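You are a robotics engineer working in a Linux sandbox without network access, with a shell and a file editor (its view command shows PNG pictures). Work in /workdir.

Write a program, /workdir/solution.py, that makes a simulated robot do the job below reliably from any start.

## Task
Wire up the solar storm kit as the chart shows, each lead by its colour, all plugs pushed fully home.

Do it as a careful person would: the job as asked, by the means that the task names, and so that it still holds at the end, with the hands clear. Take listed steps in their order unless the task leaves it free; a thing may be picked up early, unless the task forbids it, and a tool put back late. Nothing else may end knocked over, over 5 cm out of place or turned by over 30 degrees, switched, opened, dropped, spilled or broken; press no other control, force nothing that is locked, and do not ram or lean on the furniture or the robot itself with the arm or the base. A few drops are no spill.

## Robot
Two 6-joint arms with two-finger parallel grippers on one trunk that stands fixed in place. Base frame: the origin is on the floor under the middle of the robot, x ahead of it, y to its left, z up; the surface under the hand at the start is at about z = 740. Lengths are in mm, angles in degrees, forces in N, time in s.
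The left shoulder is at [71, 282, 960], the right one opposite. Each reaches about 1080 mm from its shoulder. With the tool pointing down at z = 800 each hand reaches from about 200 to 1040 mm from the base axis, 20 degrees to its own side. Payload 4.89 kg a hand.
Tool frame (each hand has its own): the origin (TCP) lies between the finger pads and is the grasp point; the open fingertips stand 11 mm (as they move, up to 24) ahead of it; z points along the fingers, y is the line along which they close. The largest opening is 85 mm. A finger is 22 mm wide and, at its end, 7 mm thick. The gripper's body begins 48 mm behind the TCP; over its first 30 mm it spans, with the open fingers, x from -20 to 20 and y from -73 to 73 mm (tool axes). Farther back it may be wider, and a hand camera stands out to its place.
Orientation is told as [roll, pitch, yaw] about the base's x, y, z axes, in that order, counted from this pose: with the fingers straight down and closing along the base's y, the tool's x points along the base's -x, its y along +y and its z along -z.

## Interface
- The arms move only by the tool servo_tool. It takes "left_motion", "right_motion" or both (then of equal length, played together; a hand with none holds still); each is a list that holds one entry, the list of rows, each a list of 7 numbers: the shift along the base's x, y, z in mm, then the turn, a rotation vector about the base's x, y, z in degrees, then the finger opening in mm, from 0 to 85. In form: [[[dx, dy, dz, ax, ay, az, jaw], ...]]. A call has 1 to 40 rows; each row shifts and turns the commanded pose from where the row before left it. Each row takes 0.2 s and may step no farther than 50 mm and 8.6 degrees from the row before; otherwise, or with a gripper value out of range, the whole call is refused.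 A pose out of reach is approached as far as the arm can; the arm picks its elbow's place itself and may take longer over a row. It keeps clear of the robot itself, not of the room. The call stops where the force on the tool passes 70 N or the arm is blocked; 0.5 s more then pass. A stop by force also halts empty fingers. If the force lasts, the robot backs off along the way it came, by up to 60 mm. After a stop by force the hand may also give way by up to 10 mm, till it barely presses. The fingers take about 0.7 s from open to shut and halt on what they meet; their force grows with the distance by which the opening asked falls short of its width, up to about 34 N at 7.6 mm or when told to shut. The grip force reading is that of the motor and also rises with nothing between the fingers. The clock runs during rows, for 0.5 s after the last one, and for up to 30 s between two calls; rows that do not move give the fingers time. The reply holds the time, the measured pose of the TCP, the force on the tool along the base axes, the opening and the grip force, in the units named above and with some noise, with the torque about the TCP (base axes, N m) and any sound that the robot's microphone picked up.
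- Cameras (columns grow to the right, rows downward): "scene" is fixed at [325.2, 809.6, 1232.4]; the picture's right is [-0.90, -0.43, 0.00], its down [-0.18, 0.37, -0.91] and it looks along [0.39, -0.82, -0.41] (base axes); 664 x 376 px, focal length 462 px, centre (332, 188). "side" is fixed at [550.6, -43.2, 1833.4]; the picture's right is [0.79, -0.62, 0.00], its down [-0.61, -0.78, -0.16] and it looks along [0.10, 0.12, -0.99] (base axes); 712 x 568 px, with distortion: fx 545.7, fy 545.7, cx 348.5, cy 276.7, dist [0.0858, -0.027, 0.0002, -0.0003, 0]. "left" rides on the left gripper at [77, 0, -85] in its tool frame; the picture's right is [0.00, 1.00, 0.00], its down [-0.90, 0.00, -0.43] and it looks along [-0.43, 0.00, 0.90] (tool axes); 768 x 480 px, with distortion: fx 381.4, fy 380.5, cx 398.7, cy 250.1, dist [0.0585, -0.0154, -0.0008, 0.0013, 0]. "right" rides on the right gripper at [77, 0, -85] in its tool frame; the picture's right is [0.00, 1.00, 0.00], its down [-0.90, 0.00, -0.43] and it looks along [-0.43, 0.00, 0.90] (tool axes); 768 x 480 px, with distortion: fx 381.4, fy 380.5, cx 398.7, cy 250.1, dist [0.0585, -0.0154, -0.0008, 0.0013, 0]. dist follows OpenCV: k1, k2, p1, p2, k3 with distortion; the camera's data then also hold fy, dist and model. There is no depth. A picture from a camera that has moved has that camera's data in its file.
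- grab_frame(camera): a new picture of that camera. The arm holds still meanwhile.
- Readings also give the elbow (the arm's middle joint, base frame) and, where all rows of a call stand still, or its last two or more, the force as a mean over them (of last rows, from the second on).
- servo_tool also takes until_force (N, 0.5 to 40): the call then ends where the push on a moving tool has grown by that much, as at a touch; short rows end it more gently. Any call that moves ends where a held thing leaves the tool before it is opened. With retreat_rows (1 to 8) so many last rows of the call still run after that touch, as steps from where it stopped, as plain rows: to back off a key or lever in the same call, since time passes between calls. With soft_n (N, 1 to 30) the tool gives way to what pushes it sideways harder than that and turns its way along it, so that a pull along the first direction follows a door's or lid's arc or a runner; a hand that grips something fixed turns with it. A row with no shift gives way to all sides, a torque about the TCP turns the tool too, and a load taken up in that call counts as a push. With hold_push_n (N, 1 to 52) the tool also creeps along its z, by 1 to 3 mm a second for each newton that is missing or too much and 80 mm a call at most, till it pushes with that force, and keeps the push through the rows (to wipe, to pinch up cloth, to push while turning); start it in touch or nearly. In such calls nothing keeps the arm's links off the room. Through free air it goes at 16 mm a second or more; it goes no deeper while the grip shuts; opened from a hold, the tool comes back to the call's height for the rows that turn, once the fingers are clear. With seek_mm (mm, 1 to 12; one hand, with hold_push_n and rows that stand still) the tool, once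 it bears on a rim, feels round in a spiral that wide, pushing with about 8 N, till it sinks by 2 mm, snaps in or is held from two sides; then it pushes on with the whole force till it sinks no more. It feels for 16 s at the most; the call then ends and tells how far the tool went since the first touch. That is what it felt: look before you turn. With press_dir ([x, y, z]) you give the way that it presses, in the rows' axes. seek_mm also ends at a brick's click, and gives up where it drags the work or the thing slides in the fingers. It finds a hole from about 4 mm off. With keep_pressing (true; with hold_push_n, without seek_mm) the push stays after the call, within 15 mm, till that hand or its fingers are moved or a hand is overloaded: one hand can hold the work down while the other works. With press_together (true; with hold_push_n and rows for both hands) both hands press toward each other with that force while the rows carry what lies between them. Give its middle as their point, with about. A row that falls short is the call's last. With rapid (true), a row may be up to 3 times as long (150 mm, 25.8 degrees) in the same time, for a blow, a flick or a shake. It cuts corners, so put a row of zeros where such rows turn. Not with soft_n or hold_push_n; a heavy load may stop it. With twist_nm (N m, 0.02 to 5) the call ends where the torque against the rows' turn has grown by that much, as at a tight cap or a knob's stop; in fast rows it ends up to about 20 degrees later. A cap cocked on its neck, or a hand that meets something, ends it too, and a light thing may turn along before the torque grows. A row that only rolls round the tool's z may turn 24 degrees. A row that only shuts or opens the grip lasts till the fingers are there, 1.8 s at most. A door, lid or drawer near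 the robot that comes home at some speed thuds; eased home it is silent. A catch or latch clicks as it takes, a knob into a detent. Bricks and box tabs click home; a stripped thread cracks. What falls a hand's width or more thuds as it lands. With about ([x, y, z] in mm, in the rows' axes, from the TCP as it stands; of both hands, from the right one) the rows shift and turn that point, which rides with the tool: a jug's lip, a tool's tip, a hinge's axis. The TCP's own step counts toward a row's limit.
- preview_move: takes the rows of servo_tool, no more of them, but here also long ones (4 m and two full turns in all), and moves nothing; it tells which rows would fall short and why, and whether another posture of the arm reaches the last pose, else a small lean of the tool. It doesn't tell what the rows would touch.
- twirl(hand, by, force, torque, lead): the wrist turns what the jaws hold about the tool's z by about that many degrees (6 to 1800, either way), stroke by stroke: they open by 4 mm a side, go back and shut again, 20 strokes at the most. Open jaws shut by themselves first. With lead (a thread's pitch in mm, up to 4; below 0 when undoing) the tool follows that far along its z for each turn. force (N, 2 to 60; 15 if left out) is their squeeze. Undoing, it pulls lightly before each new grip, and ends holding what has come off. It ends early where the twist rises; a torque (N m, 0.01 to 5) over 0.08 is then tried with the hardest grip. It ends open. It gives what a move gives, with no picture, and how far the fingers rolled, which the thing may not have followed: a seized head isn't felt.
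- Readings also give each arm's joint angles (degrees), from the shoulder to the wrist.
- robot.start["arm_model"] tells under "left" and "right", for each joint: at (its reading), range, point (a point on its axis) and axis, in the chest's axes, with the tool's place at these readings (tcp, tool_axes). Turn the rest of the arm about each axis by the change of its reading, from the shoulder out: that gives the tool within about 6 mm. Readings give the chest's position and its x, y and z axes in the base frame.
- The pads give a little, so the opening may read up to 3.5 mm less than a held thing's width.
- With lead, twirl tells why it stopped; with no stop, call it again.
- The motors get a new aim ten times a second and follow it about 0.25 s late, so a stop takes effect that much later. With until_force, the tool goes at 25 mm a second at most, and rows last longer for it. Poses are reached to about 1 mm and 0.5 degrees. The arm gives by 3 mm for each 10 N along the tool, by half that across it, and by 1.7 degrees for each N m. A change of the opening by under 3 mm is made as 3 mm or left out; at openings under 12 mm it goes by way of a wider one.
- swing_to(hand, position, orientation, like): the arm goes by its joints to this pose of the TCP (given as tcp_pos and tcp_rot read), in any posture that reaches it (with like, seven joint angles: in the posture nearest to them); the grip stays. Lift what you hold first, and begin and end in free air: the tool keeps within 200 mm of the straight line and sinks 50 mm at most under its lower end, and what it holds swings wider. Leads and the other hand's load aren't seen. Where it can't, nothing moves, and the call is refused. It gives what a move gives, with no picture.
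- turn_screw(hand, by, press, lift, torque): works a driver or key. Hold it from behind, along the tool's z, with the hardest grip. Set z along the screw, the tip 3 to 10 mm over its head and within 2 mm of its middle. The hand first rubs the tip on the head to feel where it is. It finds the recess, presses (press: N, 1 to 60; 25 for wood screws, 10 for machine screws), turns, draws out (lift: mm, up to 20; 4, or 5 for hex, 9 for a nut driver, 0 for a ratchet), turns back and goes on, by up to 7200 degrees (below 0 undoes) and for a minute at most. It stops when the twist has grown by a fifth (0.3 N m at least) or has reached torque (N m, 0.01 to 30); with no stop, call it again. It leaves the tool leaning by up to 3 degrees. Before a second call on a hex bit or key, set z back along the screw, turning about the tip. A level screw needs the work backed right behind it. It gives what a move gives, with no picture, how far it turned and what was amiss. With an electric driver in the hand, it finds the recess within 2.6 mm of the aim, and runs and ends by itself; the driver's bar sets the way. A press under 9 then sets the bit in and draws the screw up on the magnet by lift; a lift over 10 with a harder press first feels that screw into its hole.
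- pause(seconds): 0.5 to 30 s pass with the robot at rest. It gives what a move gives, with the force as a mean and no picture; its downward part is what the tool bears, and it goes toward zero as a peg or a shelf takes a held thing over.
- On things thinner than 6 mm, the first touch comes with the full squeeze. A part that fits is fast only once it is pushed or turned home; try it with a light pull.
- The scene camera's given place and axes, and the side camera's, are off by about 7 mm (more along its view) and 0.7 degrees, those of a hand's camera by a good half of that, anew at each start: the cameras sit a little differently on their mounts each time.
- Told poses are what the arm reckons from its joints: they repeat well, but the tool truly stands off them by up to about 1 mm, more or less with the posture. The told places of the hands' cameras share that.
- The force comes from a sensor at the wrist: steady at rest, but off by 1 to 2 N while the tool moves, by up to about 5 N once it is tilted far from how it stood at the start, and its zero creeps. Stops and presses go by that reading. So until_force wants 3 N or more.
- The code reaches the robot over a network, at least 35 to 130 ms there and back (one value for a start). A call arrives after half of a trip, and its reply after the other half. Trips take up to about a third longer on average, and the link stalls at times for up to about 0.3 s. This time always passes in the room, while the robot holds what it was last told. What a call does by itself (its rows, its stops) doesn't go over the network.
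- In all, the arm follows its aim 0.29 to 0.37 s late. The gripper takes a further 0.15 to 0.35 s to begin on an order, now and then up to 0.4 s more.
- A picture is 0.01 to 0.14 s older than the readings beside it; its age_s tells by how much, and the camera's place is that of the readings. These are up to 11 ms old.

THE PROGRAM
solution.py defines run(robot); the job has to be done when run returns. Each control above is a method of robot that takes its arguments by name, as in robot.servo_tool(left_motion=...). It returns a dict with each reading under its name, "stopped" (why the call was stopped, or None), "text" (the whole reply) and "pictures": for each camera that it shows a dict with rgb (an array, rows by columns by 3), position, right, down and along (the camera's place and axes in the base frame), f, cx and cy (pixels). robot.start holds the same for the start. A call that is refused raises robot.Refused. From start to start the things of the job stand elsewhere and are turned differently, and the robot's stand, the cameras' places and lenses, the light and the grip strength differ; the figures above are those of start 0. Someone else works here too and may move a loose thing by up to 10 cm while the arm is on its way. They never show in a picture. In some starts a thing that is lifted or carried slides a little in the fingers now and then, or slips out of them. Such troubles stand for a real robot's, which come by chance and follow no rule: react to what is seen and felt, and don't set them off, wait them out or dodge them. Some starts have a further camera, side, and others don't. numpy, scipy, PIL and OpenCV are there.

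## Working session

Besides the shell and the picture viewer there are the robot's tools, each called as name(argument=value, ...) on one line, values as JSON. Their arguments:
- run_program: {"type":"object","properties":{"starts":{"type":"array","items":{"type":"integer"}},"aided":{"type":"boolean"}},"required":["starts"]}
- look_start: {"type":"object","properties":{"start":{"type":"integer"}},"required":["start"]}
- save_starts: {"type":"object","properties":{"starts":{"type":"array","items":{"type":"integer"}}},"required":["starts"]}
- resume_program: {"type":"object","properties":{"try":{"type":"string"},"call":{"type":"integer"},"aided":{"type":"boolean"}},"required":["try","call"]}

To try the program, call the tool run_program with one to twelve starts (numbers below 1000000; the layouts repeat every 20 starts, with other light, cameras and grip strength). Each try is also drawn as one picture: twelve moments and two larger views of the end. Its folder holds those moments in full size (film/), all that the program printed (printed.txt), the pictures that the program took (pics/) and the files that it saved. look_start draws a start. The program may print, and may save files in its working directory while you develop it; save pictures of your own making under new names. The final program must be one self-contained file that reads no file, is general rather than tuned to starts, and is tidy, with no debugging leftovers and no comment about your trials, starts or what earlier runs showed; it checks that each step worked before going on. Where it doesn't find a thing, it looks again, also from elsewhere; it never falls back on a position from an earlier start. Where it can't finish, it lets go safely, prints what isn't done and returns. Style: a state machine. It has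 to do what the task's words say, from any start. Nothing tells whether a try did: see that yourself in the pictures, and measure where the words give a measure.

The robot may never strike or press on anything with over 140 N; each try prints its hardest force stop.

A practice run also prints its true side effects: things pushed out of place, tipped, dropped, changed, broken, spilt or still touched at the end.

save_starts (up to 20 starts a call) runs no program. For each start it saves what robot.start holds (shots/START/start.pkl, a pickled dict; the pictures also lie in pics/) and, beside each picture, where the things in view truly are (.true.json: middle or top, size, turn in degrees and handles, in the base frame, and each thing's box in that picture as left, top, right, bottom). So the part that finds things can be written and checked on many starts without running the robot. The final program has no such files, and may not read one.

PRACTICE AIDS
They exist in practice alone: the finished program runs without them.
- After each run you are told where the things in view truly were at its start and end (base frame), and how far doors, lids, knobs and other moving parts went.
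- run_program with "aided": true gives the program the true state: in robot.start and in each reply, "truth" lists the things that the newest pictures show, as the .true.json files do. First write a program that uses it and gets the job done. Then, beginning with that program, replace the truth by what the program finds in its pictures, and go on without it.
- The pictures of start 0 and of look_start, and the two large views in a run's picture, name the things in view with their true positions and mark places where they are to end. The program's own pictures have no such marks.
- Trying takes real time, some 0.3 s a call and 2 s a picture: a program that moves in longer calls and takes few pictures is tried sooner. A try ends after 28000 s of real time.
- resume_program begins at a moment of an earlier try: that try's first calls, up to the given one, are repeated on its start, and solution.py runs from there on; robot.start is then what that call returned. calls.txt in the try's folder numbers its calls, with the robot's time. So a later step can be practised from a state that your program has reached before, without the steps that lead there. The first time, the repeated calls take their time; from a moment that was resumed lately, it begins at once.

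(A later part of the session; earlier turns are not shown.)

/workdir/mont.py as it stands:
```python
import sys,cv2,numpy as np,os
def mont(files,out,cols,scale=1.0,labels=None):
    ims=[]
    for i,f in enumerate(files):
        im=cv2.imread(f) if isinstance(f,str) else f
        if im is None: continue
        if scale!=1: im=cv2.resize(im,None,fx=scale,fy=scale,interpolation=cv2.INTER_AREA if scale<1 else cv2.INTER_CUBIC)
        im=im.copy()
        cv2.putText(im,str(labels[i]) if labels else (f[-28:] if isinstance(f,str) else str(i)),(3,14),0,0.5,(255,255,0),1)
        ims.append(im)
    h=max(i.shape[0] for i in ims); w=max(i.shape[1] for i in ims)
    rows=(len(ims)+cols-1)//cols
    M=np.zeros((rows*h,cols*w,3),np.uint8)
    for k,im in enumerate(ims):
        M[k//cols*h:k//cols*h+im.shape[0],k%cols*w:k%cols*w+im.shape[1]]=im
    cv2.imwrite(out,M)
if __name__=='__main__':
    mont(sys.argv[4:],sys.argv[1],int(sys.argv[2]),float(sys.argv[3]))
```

View /workdir/v/a.png

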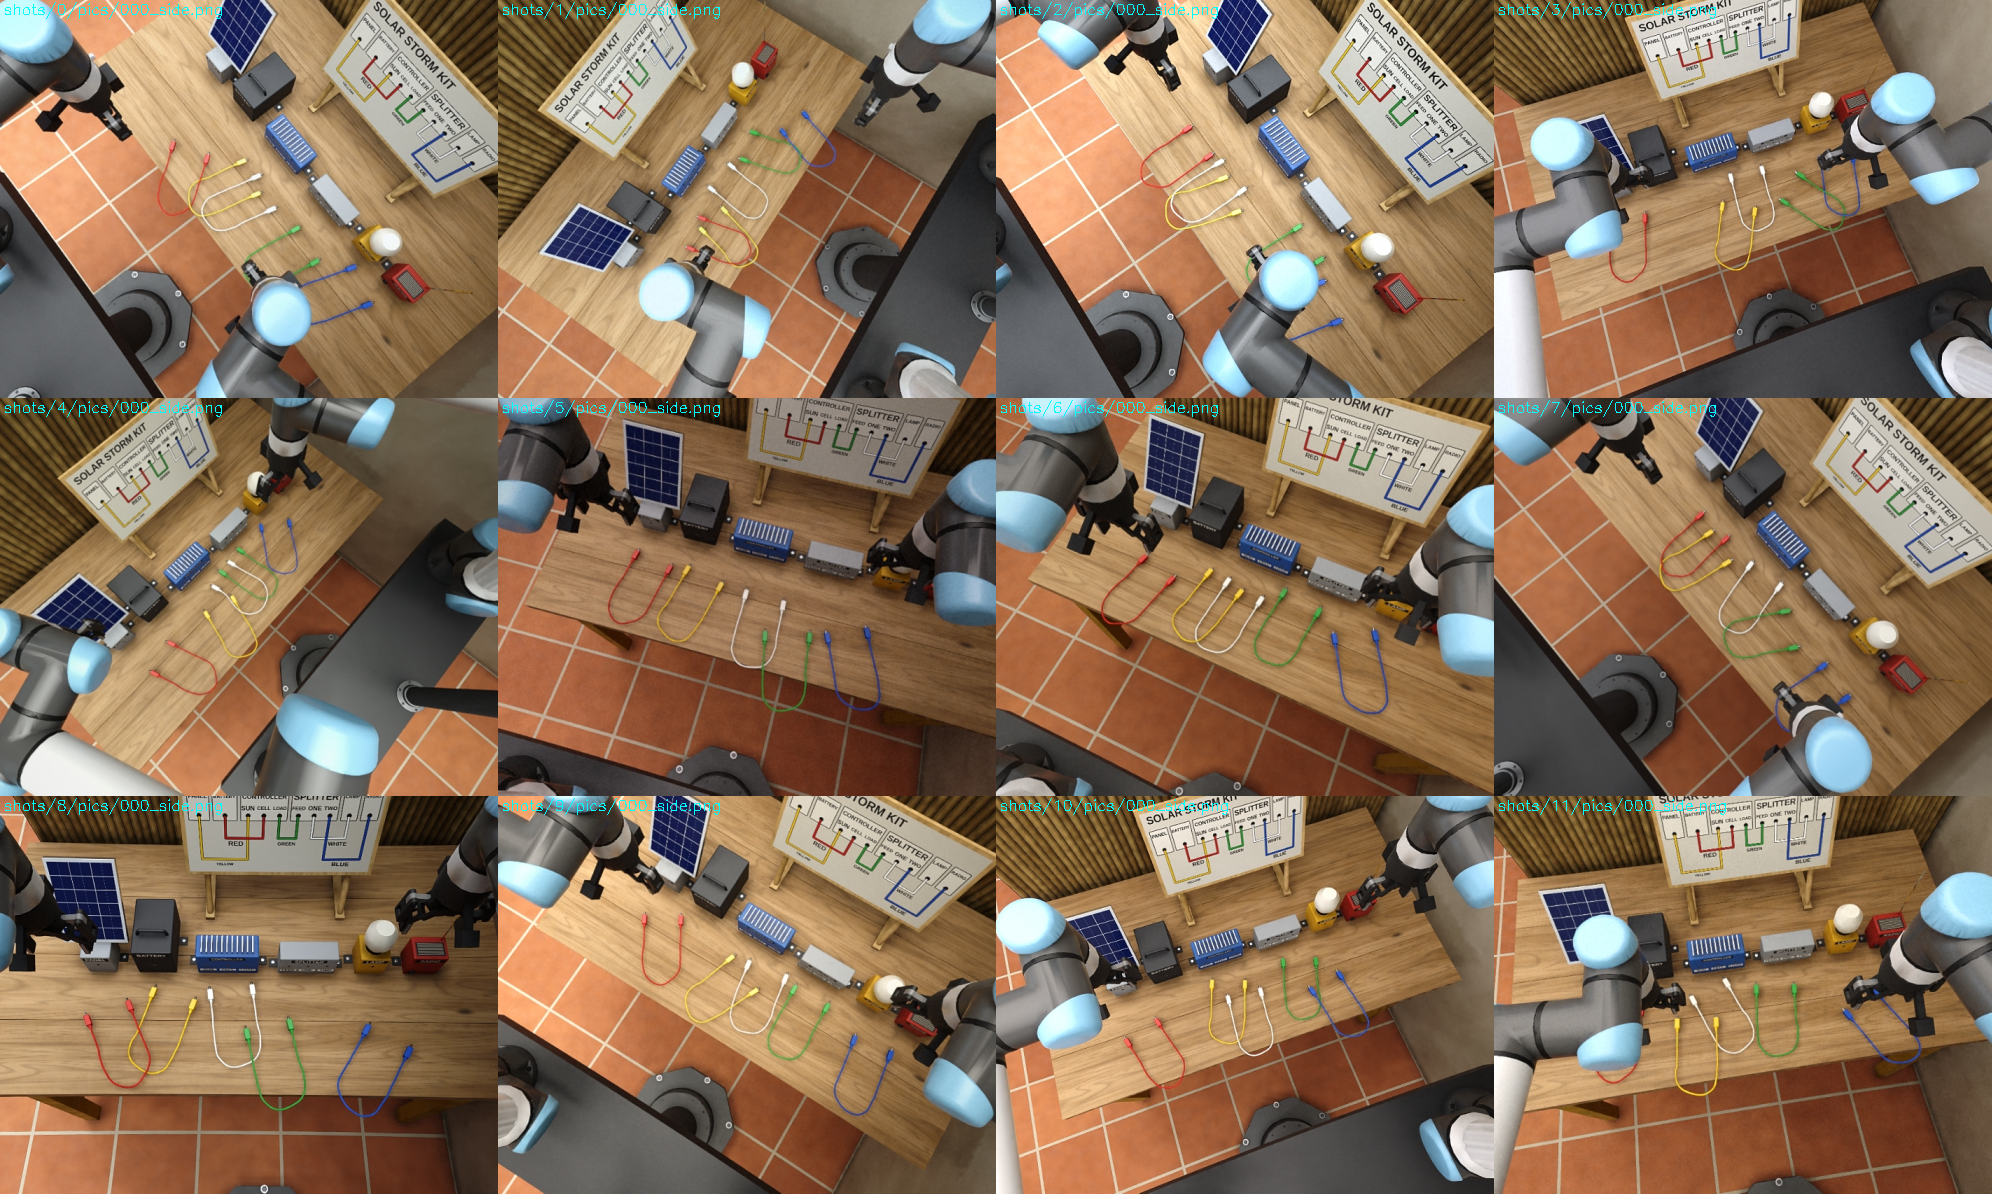

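```bash
cd /workdir; cat > base.py <<'E'
import numpy as np, cv2, pickle, time
from scipy.spatial.transform import Rotation as Rot
R0=np.diag([-1.,1.,-1.])
def rot(rpy): return Rot.from_euler('xyz',rpy,degrees=True).as_matrix()@R0
class Bot:
    def __init__(s,robot):
        s.r=robot; s.last=robot.start; s.jaw={h:min(85,robot.start[h+'_opening']) for h in('left','right')}; s.log=[]
    def pose(s,h): return np.array(s.last[h+'_tcp_pos'],float),rot(s.last[h+'_tcp_rot'])
    def rows(s,h,p,R,jaw,step=45,ang=8):
        p0,Ra=s.pose(h); d=np.array(p,float)-p0; w=Rot.from_matrix(R@Ra.T).as_rotvec(degrees=True)
        n=int(max(1,np.ceil(np.linalg.norm(d)/step),np.ceil(np.linalg.norm(w)/ang)))
        return [[*map(float,d/n),*map(float,w/n),float(jaw)] for _ in range(n)]
    def go(s,h,p,rpy,jaw=None,step=45,ang=8,still=0,**k):
        if jaw is not None: s.jaw[h]=jaw
        R=rot(rpy) if np.ndim(rpy)==1 else rpy
        rows=s.rows(h,p,R,s.jaw[h],step,ang)+[[0,0,0,0,0,0,s.jaw[h]]]*still
        for i in range(0,len(rows),40):
            s.last=s.r.servo_tool(**{h+'_motion':[rows[i:i+40]]},**k)
        l=s.last
        print(h,'go',np.round(p,1),'->',l[h+'_tcp_pos'],l[h+'_tcp_rot'],'F',l[h+'_contact_force'],'op',l[h+'_opening'],l['stopped'],list(l.get('pictures',{})))
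        return l
    def pic(s,c,tag=''):
        r=s.r.grab_frame(camera=c); p=r['pictures'][c]
        s.log.append(dict(tag=tag,cam=c,pic=p,rd={k:v for k,v in r.items() if k!='pictures'})); return p
    def save(s): pickle.dump(s.log,open('log.pkl','wb'))
E
cat base.py > solution.py; cat >> solution.py <<'E'
def run(robot):
    b=Bot(robot)
    r=b.go('right',[700,-100,950],[0,-30,0]); print(r['text']); print(r.keys())
    b.pic('right')
    for y in(-400,-280,-130,20):
        b.go('right',[740,y,830],[0,-40,0]); b.pic('right')
    b.go('right',[740,-130,830],[0,-40,0],jaw=12); b.pic('right')
    b.go('right',[700,-84,830],[0,0,0],jaw=85); b.pic('right')
    b.go('right',[708,-84,775],[0,0,0],jaw=40); b.pic('right')
    b.go('right',[690,-84,785],[0,-25,0],jaw=40); b.pic('right'); b.pic('scene'); b.pic('side')
    b.go('right',[600,-300,1000],[0,0,0],jaw=85)
    b.go('left',[700,200,950],[0,-40,0]); b.pic('left')
    for y in(50,200,330):
        b.go('left',[740,y,830],[0,-40,0]); b.pic('left')
    b.go('left',[700,100,1080],[0,-65,0]); b.pic('left')
    b.save()
E
```

```text
(no output)
```

run_program(starts=[0], aided=true)

```text
start 0: the program ran to its end; ended at 29 s after 31 calls; force stops 0; side effects: none; picture: runs/002_start0/film.png
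truly, at the start (base frame, mm): red lead middle [515.0, 213.0, 741.0]; red plug middle [581.0, 324.0, 747.0], turned -53.0 degrees; red plug middle [635.0, 231.0, 747.0], turned -55.0 degrees; yellow lead middle [585.0, 140.0, 744.0]; yellow plug middle [709.0, 163.0, 746.0], turned -105.0 degrees; yellow plug middle [682.0, 62.0, 746.0], turned -105.0 degrees; white lead middle [593.0, 80.0, 744.0]; white plug middle [715.0, 102.0, 746.0], turned -104.0 degrees; white plug middle [690.0, 1.0, 746.0], turned -104.0 degrees; green lead middle [588.0, -117.0, 743.0]; green plug middle [708.0, -84.0, 746.0], turned -99.0 degrees; green plug middle [692.0, -186.0, 746.0], turned -99.0 degrees; blue lead middle [638.0, -275.0, 743.0]; blue plug middle [761.0, -260.0, 746.0], turned -107.0 degrees; blue plug middle [730.0, -359.0, 746.0], turned -107.0 degrees
truly, at the end (base frame, mm): red lead middle [515.0, 213.0, 741.0]; red plug middle [581.0, 324.0, 747.0], turned -53.0 degrees; red plug middle [635.0, 231.0, 747.0], turned -55.0 degrees; yellow lead middle [585.0, 140.0, 744.0]; yellow plug middle [709.0, 163.0, 746.0], turned -105.0 degrees; yellow plug middle [682.0, 62.0, 746.0], turned -105.0 degrees; white lead middle [593.0, 80.0, 744.0]; white plug middle [715.0, 102.0, 746.0], turned -104.0 degrees; white plug middle [690.0, 1.0, 746.0], turned -104.0 degrees; green lead middle [588.0, -117.0, 743.0]; green plug middle [708.0, -84.0, 746.0], turned -99.0 degrees; green plug middle [692.0, -186.0, 746.0], turned -99.0 degrees; blue lead middle [638.0, -275.0, 743.0]; blue plug middle [761.0, -260.0, 746.0], turned -107.0 degrees; blue plug middle [730.0, -359.0, 746.0], turned -107.0 degrees
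5, -0.05, 0.0]
left_opening: 85.1
left_grip_force: 0.1
left_joint angles: [-4.8, -6.2, 0.0, 100.8, 94.4, 90.0, -4.7]
left_elbow: [14.8, 408.9, 1382.9]
right_tcp_pos: [700.0, -100.3, 950.1]
right_tcp_rot: [0.0, -29.8, 0.1]
right_contact_force: [-0.6, -1.3, -0.3]
right_moment: [0.19, -0.11, 0.13]
right_opening: 85.1
right_grip_force: 0.1
right_joint angles: [18.9, 26.3, 0.0, 99.3, 154.0, 99.2, 16.5]
right_elbow: [235.9, -352.0, 1341.0]
right joints allow a turn about the tool's z of: [150.0, -190.0]
chest position: [-0.1, -0.0, 959.9]
chest axes: [[1.0, 0.0001, 0.0], [-0.0001, 1.0, 0.0], [0.0, 0.0, 1.0]]
dict_keys(['stopped', 'text', 'clock', 'left_tcp_pos', 'left_tcp_rot', 'left_contact_force', 'left_moment', 'left_opening', 'left_grip_force', 'left_joint angles', 'left_elbow', 'right_tcp_pos', 'right_tcp_rot', 'right_contact_force', 'right_moment', 'right_opening', 'right_grip_force', 'right_joint angles', 'right_elbow', "right joints allow a turn about the tool's z of", 'chest position', 'chest axes', 'truth', 'pictures'])
right go [ 740 -400  830] -> [740.1, -400.1, 830.0] [-0.1, -40.0, 0.2] F [-0.9, -1.1, -0.4] op 85.1 None []
right go [ 740 -280  830] -> [739.9, -280.0, 829.5] [-0.3, -40.0, 0.1] F [-0.9, -1.6, -0.2] op 85.1 None []
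right go [ 740 -130  830] -> [740.0, -130.1, 830.6] [0.5, -40.0, -0.5] F [-1.1, -1.4, -0.2] op 85.1 None []
right go [740  20 830] -> [739.7, 20.1, 829.3] [0.1, -40.2, -0.1] F [-1.2, -2.1, -0.3] op 85.1 None []
right go [ 740 -130  830] -> [740.7, -130.2, 830.2] [-0.1, -39.9, 0.2] F [-1.1, -1.2, -0.3] op 12.0 None []
right go [700 -84 830] -> [699.5, -83.7, 830.4] [-0.2, -0.1, 0.1] F [-0.3, 0.2, -0.1] op 85.1 None []
right go [708 -84 775] -> [708.2, -84.4, 775.2] [-0.2, 0.1, 0.1] F [-0.6, -0.1, -0.1] op 40.5 None []
right go [690 -84 785] -> [689.8, -84.4, 784.5] [0.5, -25.1, -0.1] F [-0.3, -0.6, -0.8] op 40.5 None []
right go [ 600 -300 1000] -> [600.0, -298.9, 999.6] [0.0, -0.2, 0.1] F [-0.2, -0.2, 0.0] op 85.1 None []
left go [700 200 950] -> [700.3, 200.2, 950.1] [0.1, -39.8, -0.1] F [-2.0, 1.1, -1.8] op 85.1 None []
left go [740  50 830] -> [739.9, 50.1, 830.1] [0.0, -40.3, 0.2] F [-2.4, 1.3, -0.3] op 85.1 None []
left go [740 200 830] -> [739.8, 200.0, 830.6] [-0.5, -40.0, 0.3] F [-2.3, 1.1, -1.7] op 85.1 None []
left go [740 330 830] -> [739.8, 329.7, 829.7] [0.1, -39.7, -0.1] F [-2.2, 0.7, -1.7] op 85.1 None []
left go [ 700  100 1080] -> [700.5, 100.2, 1080.3] [0.5, -64.9, -0.3] F [-3.3, 2.0, -1.9] op 85.1 None []
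```

```bash
cd /workdir; ls runs runs/002_start0 runs/002_start0/pics runs/002_start0/film; head -30 runs/002_start0/calls.txt; cd runs/002_start0; python3 ../../mont.py ../../v/a.png 2 1 $(ls pics/*right.png | head -8 | tail -8)
```

```text
runs:
002_start0

runs/002_start0:
calls.txt
film
film.png
log.pkl
pics
printed.txt
solution.py

runs/002_start0/film:
00_0s.png
01_6s.png
02_6s.png
03_12s.png
04_17s.png
05_17s.png
06_17s.png
07_17s.png
08_24s.png
09_29s.png
10_29s.png
11_29s.png

runs/002_start0/pics:
000_left.json
000_left.png
000_right.json
000_right.png
000_scene.json
000_scene.png
000_side.json
000_side.png
002_right.json
002_right.png
004_right.json
004_right.png
007_right.json
007_right.png
009_right.json
009_right.png
011_right.json
011_right.png
014_right.json
014_right.png
016_right.json
016_right.png
018_right.json
018_right.png
021_right.json
021_right.png
022_scene.json
022_scene.png
023_side.json
023_side.png
026_left.json
026_left.png
029_left.json
029_left.png
031_left.json
031_left.png
033_left.json
033_left.png
036_left.json
036_left.png
1 1.9 s servo_tool
2 2.0 s grab_frame
3 4.3 s servo_tool
4 4.5 s grab_frame
5 5.8 s servo_tool
6 5.9 s grab_frame
7 7.5 s servo_tool
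8 7.5 s grab_frame
9 9.2 s servo_tool
10 9.4 s grab_frame
11 11.6 s servo_tool
12 11.7 s grab_frame
13 13.4 s servo_tool
14 13.5 s grab_frame
15 15.3 s servo_tool
16 15.4 s grab_frame
17 17.0 s servo_tool
18 17.1 s grab_frame
19 17.2 s grab_frame
20 17.3 s grab_frame
21 19.6 s servo_tool
22 21.8 s servo_tool
23 21.9 s grab_frame
24 23.6 s servo_tool
25 23.7 s grab_frame
26 25.3 s servo_tool
27 25.3 s grab_frame
28 26.7 s servo_tool
29 26.8 s grab_frame
30 29.1 s servo_tool
```

View /workdir/v/a.png

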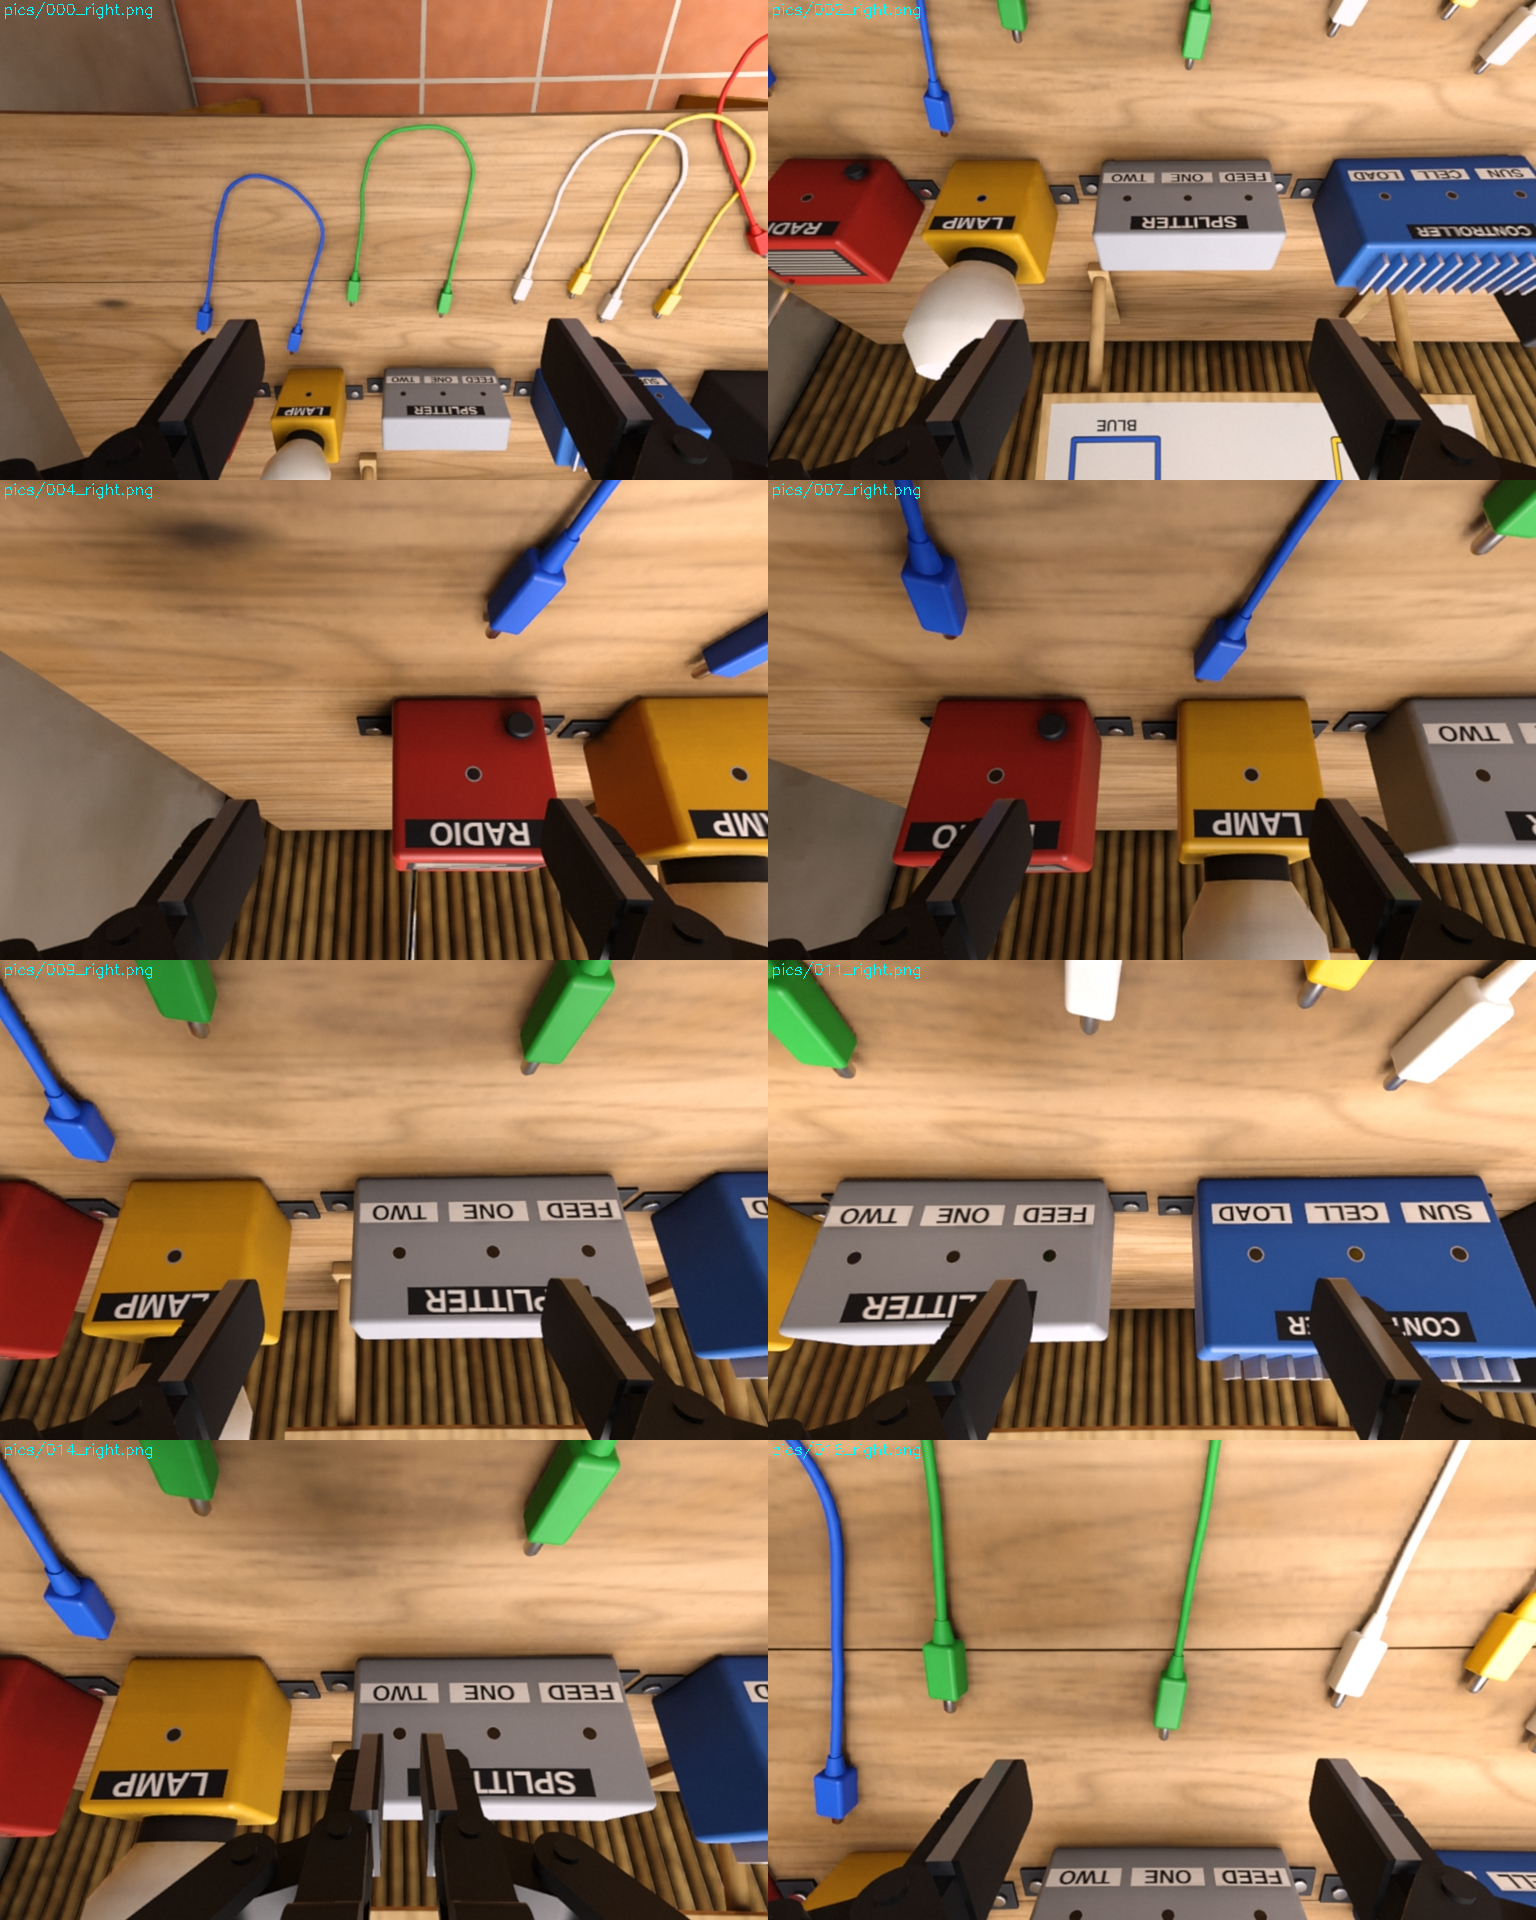

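```bash
cd /workdir/runs/002_start0; python3 ../../mont.py ../../v/a.png 2 1 pics/{018_right,021_right,022_scene,026_left,029_left,031_left,033_left,036_left}.png; python3 -c "
import pickle
L=pickle.load(open('log.pkl','rb'))
print(L[8]['rd']['truth'])"
```

```text
[{'name': 'red lead', 'centre': [515.0, 213.0, 741.0], 'corners': [[449.0, 210.0, 733.0], [491.0, 152.0, 740.0], [618.0, 219.0, 748.0], [564.0, 311.0, 746.0]], 'top_z': 748.0}, {'name': 'red plug', 'centre': [581.0, 324.0, 747.0], 'size': [13.0, 13.0, 46.0], 'yaw': -53.0, 'tilt': 90, 'foot_top_z': [740.0, 753.0]}, {'name': 'red plug', 'centre': [635.0, 231.0, 747.0], 'size': [13.0, 13.0, 46.0], 'yaw': -55.0, 'tilt': 88, 'foot_top_z': [740.0, 754.0]}, {'name': 'yellow lead', 'centre': [585.0, 140.0, 744.0], 'corners': [[519.0, 116.0, 744.0], [662.0, 68.0, 747.0], [689.0, 168.0, 747.0], [548.0, 194.0, 744.0]], 'top_z': 747.0}, {'name': 'yellow plug', 'centre': [709.0, 163.0, 746.0], 'size': [13.0, 13.0, 46.0], 'yaw': -105.0, 'tilt': 90, 'foot_top_z': [740.0, 753.0]}, {'name': 'yellow plug', 'centre': [682.0, 62.0, 746.0], 'size': [13.0, 13.0, 46.0], 'yaw': -105.0, 'tilt': 90, 'foot_top_z': [740.0, 753.0]}, {'name': 'white lead', 'centre': [593.0, 80.0, 744.0], 'corners': [[531.0, 55.0, 744.0], [669.0, 6.0, 746.0], [695.0, 107.0, 746.0], [542.0, 129.0, 746.0]], 'top_z': 747.0}, {'name': 'white plug', 'centre': [715.0, 102.0, 746.0], 'size': [13.0, 13.0, 46.0], 'yaw': -104.0, 'tilt': 90, 'foot_top_z': [740.0, 753.0]}, {'name': 'white plug', 'centre': [690.0, 1.0, 746.0], 'size': [13.0, 13.0, 46.0], 'yaw': -104.0, 'tilt': 90, 'foot_top_z': [740.0, 753.0]}, {'name': 'green lead', 'centre': [588.0, -117.0, 743.0], 'corners': [[528.0, -149.0, 742.0], [671.0, -183.0, 746.0], [687.0, -80.0, 746.0], [533.0, -74.0, 742.0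]], 'top_z': 746.0}, {'name': 'green plug', 'centre': [708.0, -84.0, 746.0], 'size': [13.0, 13.0, 46.0], 'yaw': -99.0, 'tilt': 90, 'foot_top_z': [740.0, 753.0]}, {'name': 'green plug', 'centre': [692.0, -186.0, 746.0], 'size': [13.0, 13.0, 46.0], 'yaw': -99.0, 'tilt': 90, 'foot_top_z': [740.0, 753.0]}, {'name': 'blue lead', 'centre': [638.0, -275.0, 743.0], 'corners': [[568.0, -290.0, 742.0], [710.0, -353.0, 746.0], [741.0, -253.0, 746.0], [603.0, -221.0, 742.0]], 'top_z': 746.0}, {'name': 'blue plug', 'centre': [761.0, -260.0, 746.0], 'size': [13.0, 13.0, 46.0], 'yaw': -107.0, 'tilt': 90, 'foot_top_z': [740.0, 753.0]}, {'name': 'blue plug', 'centre': [730.0, -359.0, 746.0], 'size': [13.0, 13.0, 46.0], 'yaw': -107.0, 'tilt': 90, 'foot_top_z': [740.0, 753.0]}]
```

View /workdir/v/a.png

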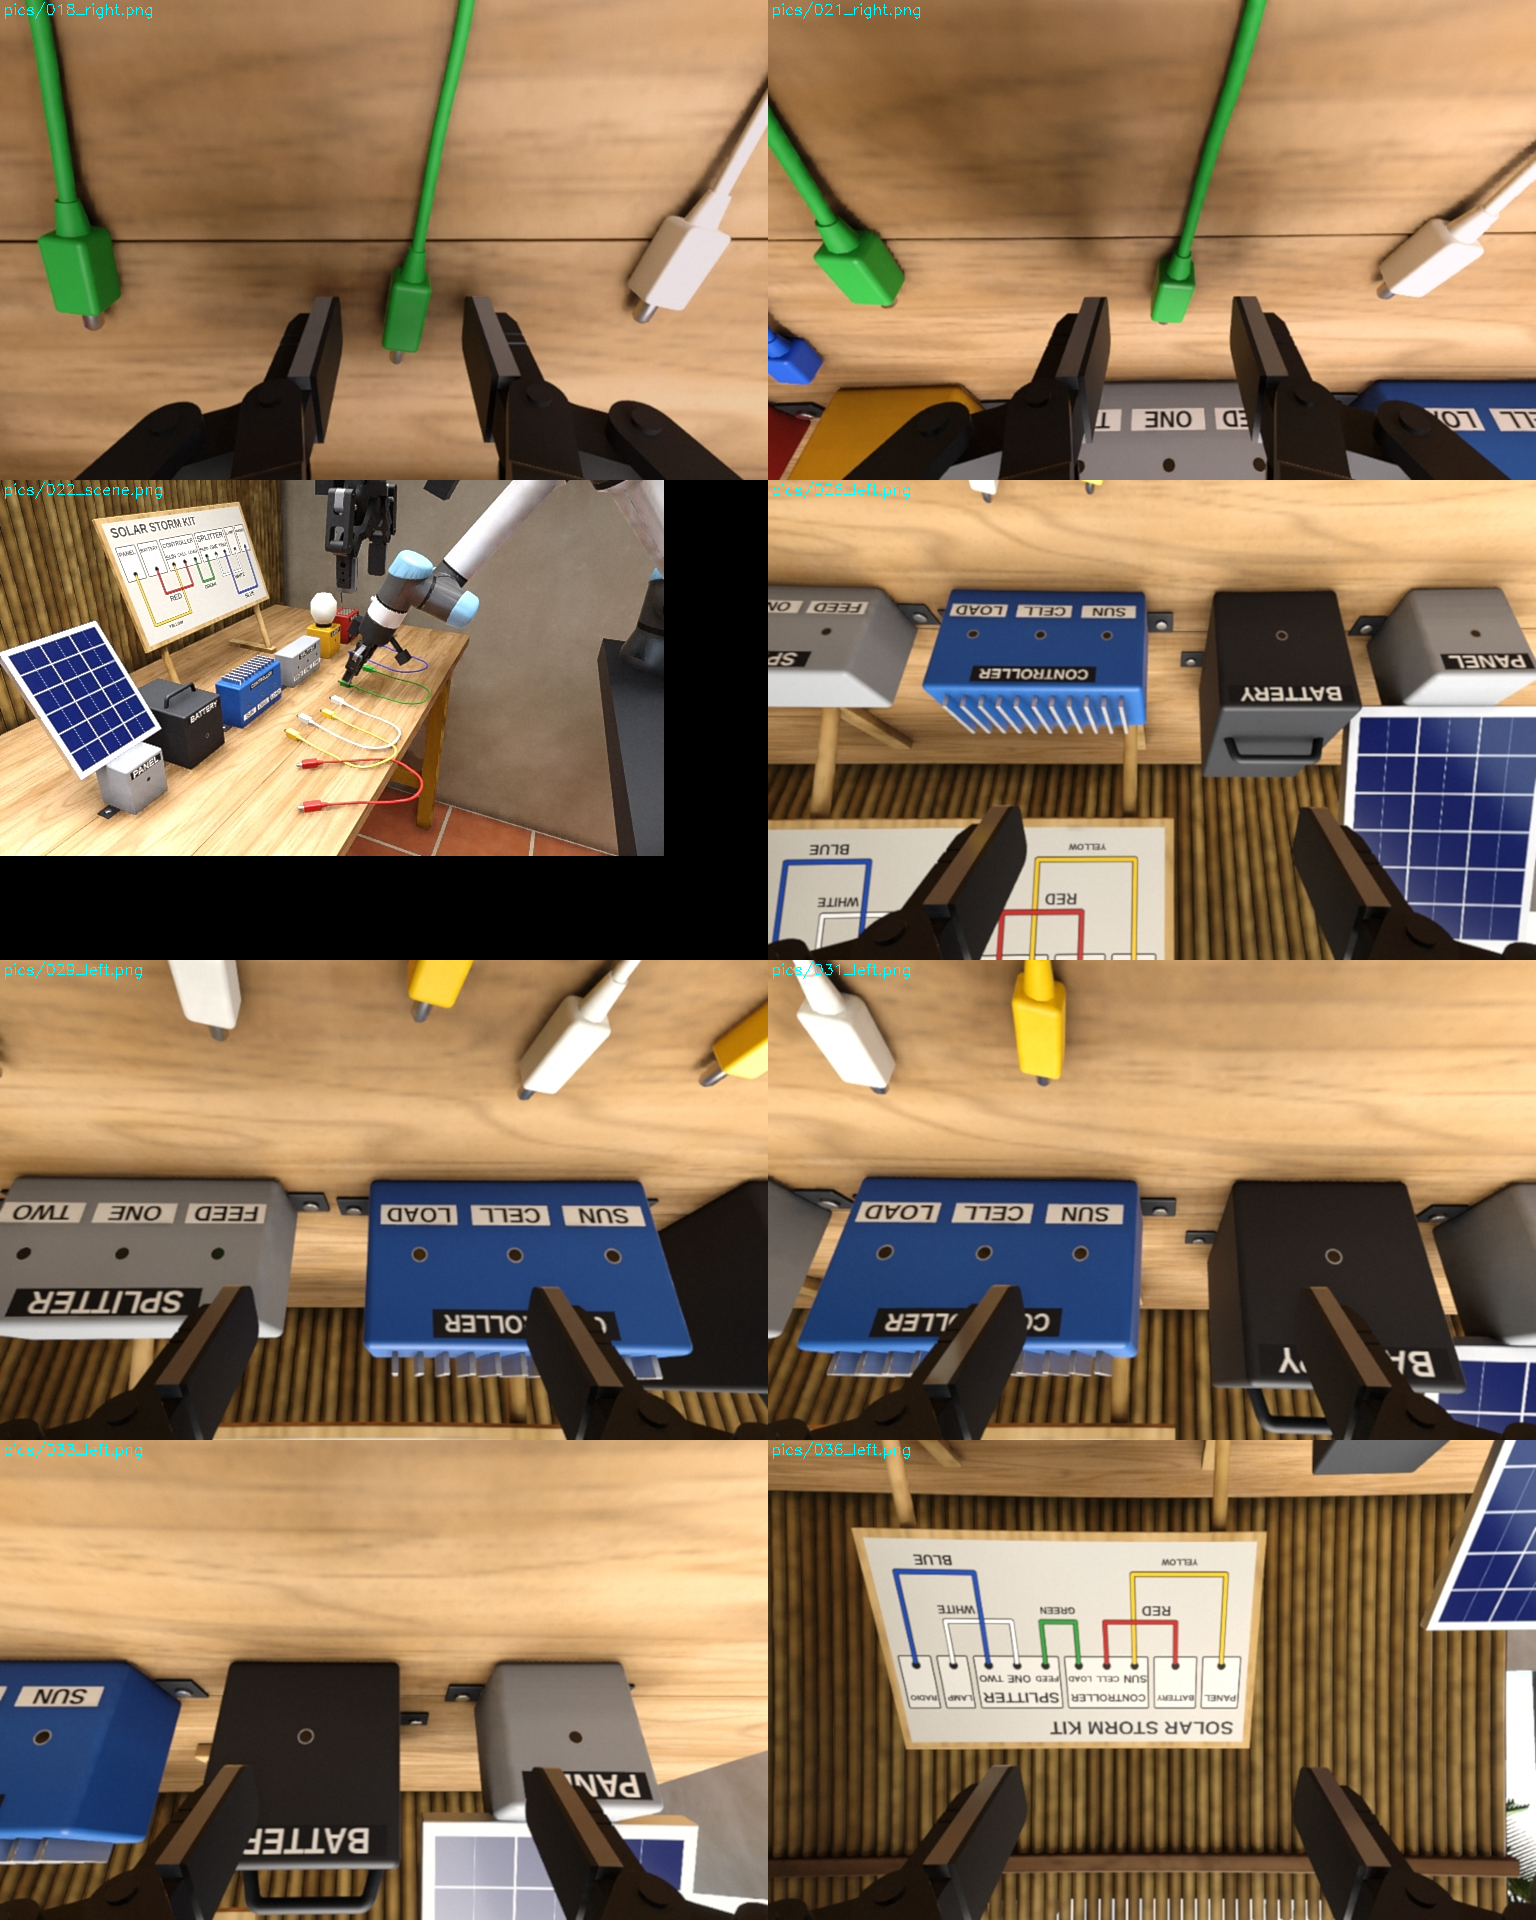

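```bash
cd /workdir; cat > cam.py <<'E'
import numpy as np, cv2, pickle, json
class Cam:
    def __init__(s,p):
        s.rgb=p.get('rgb'); s.pos=np.array(p['position'],float)
        A=np.array([p['right'],p['down'],p['along']],float); u,_,v=np.linalg.svd(A); s.A=u@v
        s.K=np.array([[p['f'],0,p['cx']],[0,p.get('fy',p['f']),p['cy']],[0,0,1.]]); s.D=np.array(p.get('dist',[0]*5),float)
    def ray(s,uv):
        n=cv2.undistortPoints(np.array(uv,float).reshape(-1,1,2),s.K,s.D).reshape(-1,2)
        d=np.c_[n,np.ones(len(n))]@s.A; return d/np.linalg.norm(d,axis=1)[:,None]
    def proj(s,P):
        q=(np.array(P,float).reshape(-1,3)-s.pos)@s.A.T
        return cv2.projectPoints(q,np.zeros(3),np.zeros(3),s.K,s.D)[0].reshape(-1,2)
    def onz(s,uv,z):
        d=s.ray(uv); return s.pos+d*((z-s.pos[2])/d[:,2])[:,None]
def tri(obs):
    A=np.zeros((3,3));b=np.zeros(3)
    for c,uv in obs:
        d=c.ray(uv)[0];M=np.eye(3)-np.outer(d,d);A+=M;b+=M@c.pos
    P=np.linalg.solve(A,b); return P,[np.round(c.proj(P)[0]-uv,1).tolist() for c,uv in obs]
E
python3 -c "
from cam import *
L=pickle.load(open('runs/002_start0/log.pkl','rb'));C=[Cam(l['pic']) for l in L]
for n,o in dict(radio=[(0,(39,198)),(1,(473,294)),(2,(227,295))],lamp=[(0,(213,198)),(1,(739,294)),(2,(483,294)),(3,(174,296))],two=[(0,(359,198)),(2,(715,295)),(3,(399,292)),(4,(86,297))],one=[(0,(419,198)),(3,(493,291)),(4,(185,296))],feed=[(0,(480,197)),(3,(588,290)),(4,(281,295))],load=[(0,(617,196)),(4,(488,294))],load2=[(11,(204,154)),(12,(419,294)),(13,(117,292))],cell=[(11,(272,155)),(12,(515,295)),(13,(216,292))],sun=[(11,(338,155)),(12,(612,296)),(13,(312,293)),(14,(42,297))],bat=[(11,(513,155)),(13,(565,296)),(14,(305,297))],pan=[(11,(707,153)),(14,(575,297))]).items():
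    P,r=tri([(C[i],uv) for i,uv in o]);print(n,P.round(1),r)
import cv2
def top(c,x0,y0,z,s=8,n=70):
    g=np.mgrid[0:n*s,0:n*s].transpose(1,2,0)/s-n/2
    P=np.dstack([x0-g[...,0],y0-g[...,1],np.full(g.shape[:2],z)])
    m=c.proj(P).reshape(n*s,n*s,2).astype('f4');return cv2.remap(c.rgb,m[...,0],m[...,1],cv2.INTER_CUBIC)[...,::-1]
from mont import mont
mont([top(C[7],708,-84,753),top(C[7],708,-84,746.5),top(C[12],715,102,746.5),cv2.resize(C[12].rgb[0:160,490:650,::-1],None,fx=3.5,fy=3.5,interpolation=cv2.INTER_CUBIC),cv2.resize(C[13].rgb[250:340,260:350,::-1],None,fx=6,fy=6,interpolation=cv2.INTER_CUBIC),cv2.resize(C[13].rgb[250:340,520:610,::-1],None,fx=6,fy=6,interpolation=cv2.INTER_CUBIC)],'v/a.png',3)
"
```

```text
radio [ 807.7 -364.4  787.3] [[1.0, -2.0], [-1.4, 2.0], [0.4, 1.1]]
lamp [ 806.2 -239.1  787. ] [[0.9, -1.9], [-0.9, 2.6], [-0.6, 1.3], [0.0, -0.9]]
two [ 806.2 -130.   786.9] [[0.6, -1.1], [-1.2, 2.1], [-0.1, 0.7], [0.0, -1.3]]
one [806.7 -84.2 786.8] [[0.8, -0.5], [-1.3, 1.4], [0.2, -0.7]]
feed [806.2 -38.2 786.5] [[0.5, -0.2], [-0.8, 1.2], [-0.1, -1.0]]
load [806.3  63.3 786.4] [[0.3, 0.2], [-0.4, -0.3]]
load2 [811.   60.4 785.4] [[0.3, -0.1], [-0.2, -0.5], [-0.4, 0.7]]
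cell [810.9 108.6 785.5] [[0.1, -0.2], [-0.2, -0.8], [-0.0, 1.2]]
sun [810.6 156.3 785.5] [[0.0, -0.0], [0.1, -1.4], [-0.4, 0.3], [0.1, 1.2]]
bat [810.4 283.1 785.9] [[0.0, -0.2], [-0.2, 0.1], [0.1, 0.2]]
pan [811.1 418.5 785.6] [[-0.3, -0.1], [0.4, 0.3]]
```

View /workdir/v/a.png

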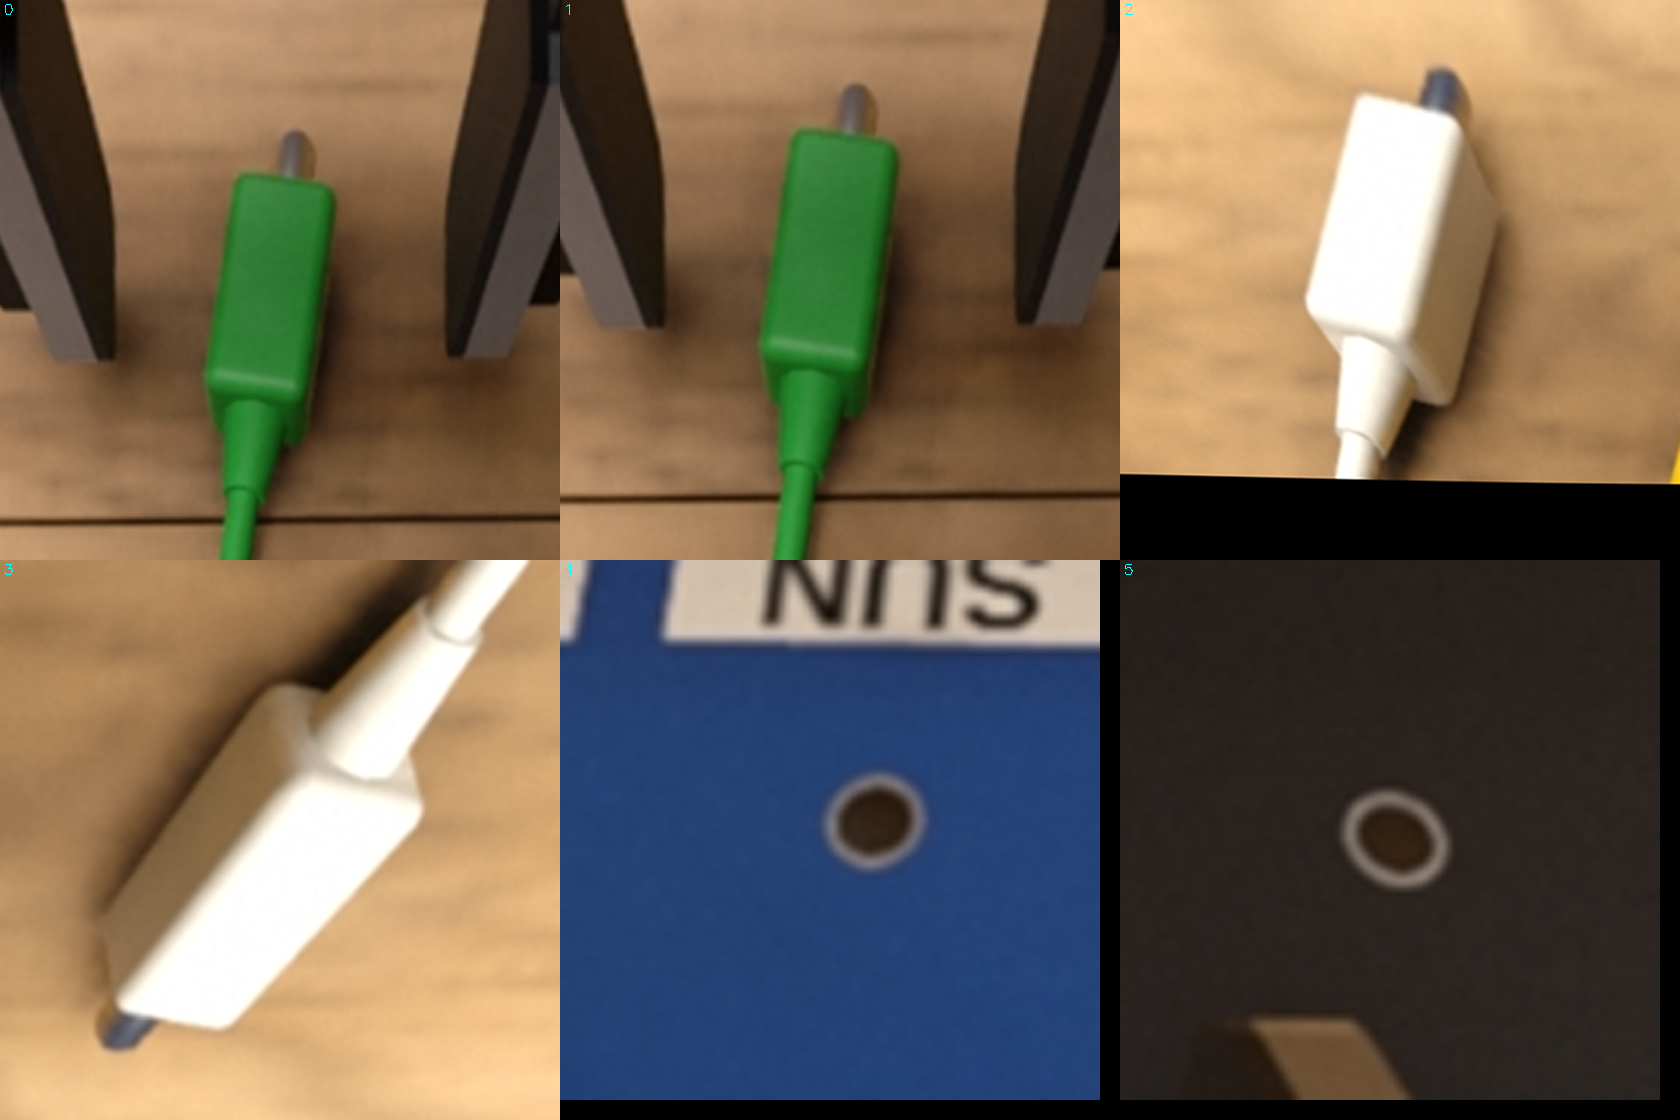

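```bash
cd /workdir; cat base.py > solution.py; cat >> solution.py <<'E'
def plugs(b,col):
    return [t for t in b.last['truth'] if t['name']==col+' plug']
def pr(b):
    print('   ',' '.join(f"{t['name'][0]}{t['centre']}{t['yaw']+90:.0f}/{t['tilt']}" for t in b.last['truth'] if 'plug' in t['name']))
def run(robot):
    b=Bot(robot); h='right'
    T=-15
    def pick(c,yaw):
        R=rot([0,T,yaw]); z=R[:,2]
        p=np.array([c[0],c[1],746.5])-z*19.0-np.array([np.cos(np.radians(yaw)),np.sin(np.radians(yaw)),0])*2
        b.go(h,p+[0,0,50],R,jaw=30); b.pic(h,'above')
        b.go(h,p+[0,0,6],R,step=20); b.pic(h,'low')
        b.go(h,p+[0,0,-6],R,step=2,until_force=4); 
        q=b.pose(h)[0]; print('touch',q-p)
        b.go(h,q+[0,0,2.5],R,still=1)
        q=b.pose(h)[0]
        b.go(h,q,R,jaw=0,still=4); print(b.last[h+'_grip_force']); b.pic(h,'grip')
        b.go(h,q+[0,0,40],R,step=15); b.pic(h,'lift'); pr(b)
        return q
    def plug(q,S):
        R=rot([0,T,0]); z=R[:,2]
        p=np.array([S[0]-14-2-z[0]*19,S[1],q[2]+S[2]-746.5])
        b.go(h,p+[-30,0,0],R,step=15,still=2); b.pic(h,'pre30'); pr(b)
        b.go(h,p+[-16,0,0],R,step=5,still=2); b.pic(h,'pre16');pr(b)
        b.go(h,p+[3,0,0],R,step=1,until_force=5); print(b.last['text']); b.pic(h,'touch');pr(b)
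        b.last=robot.servo_tool(right_motion=[[[0,0,0,0,0,0,0]]*5],hold_push_n=25,seek_mm=4,press_dir=[1,0,0]); print(b.last['text'])
        b.pic(h,'seek'); pr(b)
        b.go(h,b.pose(h)[0],R,jaw=30,still=3); b.pic(h,'open'); pr(b)
        b.go(h,b.pose(h)[0]+[-20,0,60],R); b.pic(h,'up'); b.pic('scene'); pr(b)
    b.go(h,[700,-350,900],[0,T,0],jaw=30)
    q=pick([761,-260],-17); plug(q,[807,-130,786.5])
    b.go(h,[700,-250,950],[0,0,0],jaw=85); b.pic(h,'over'); pr(b)
    b.save()
E
```

```text
(no output)
```

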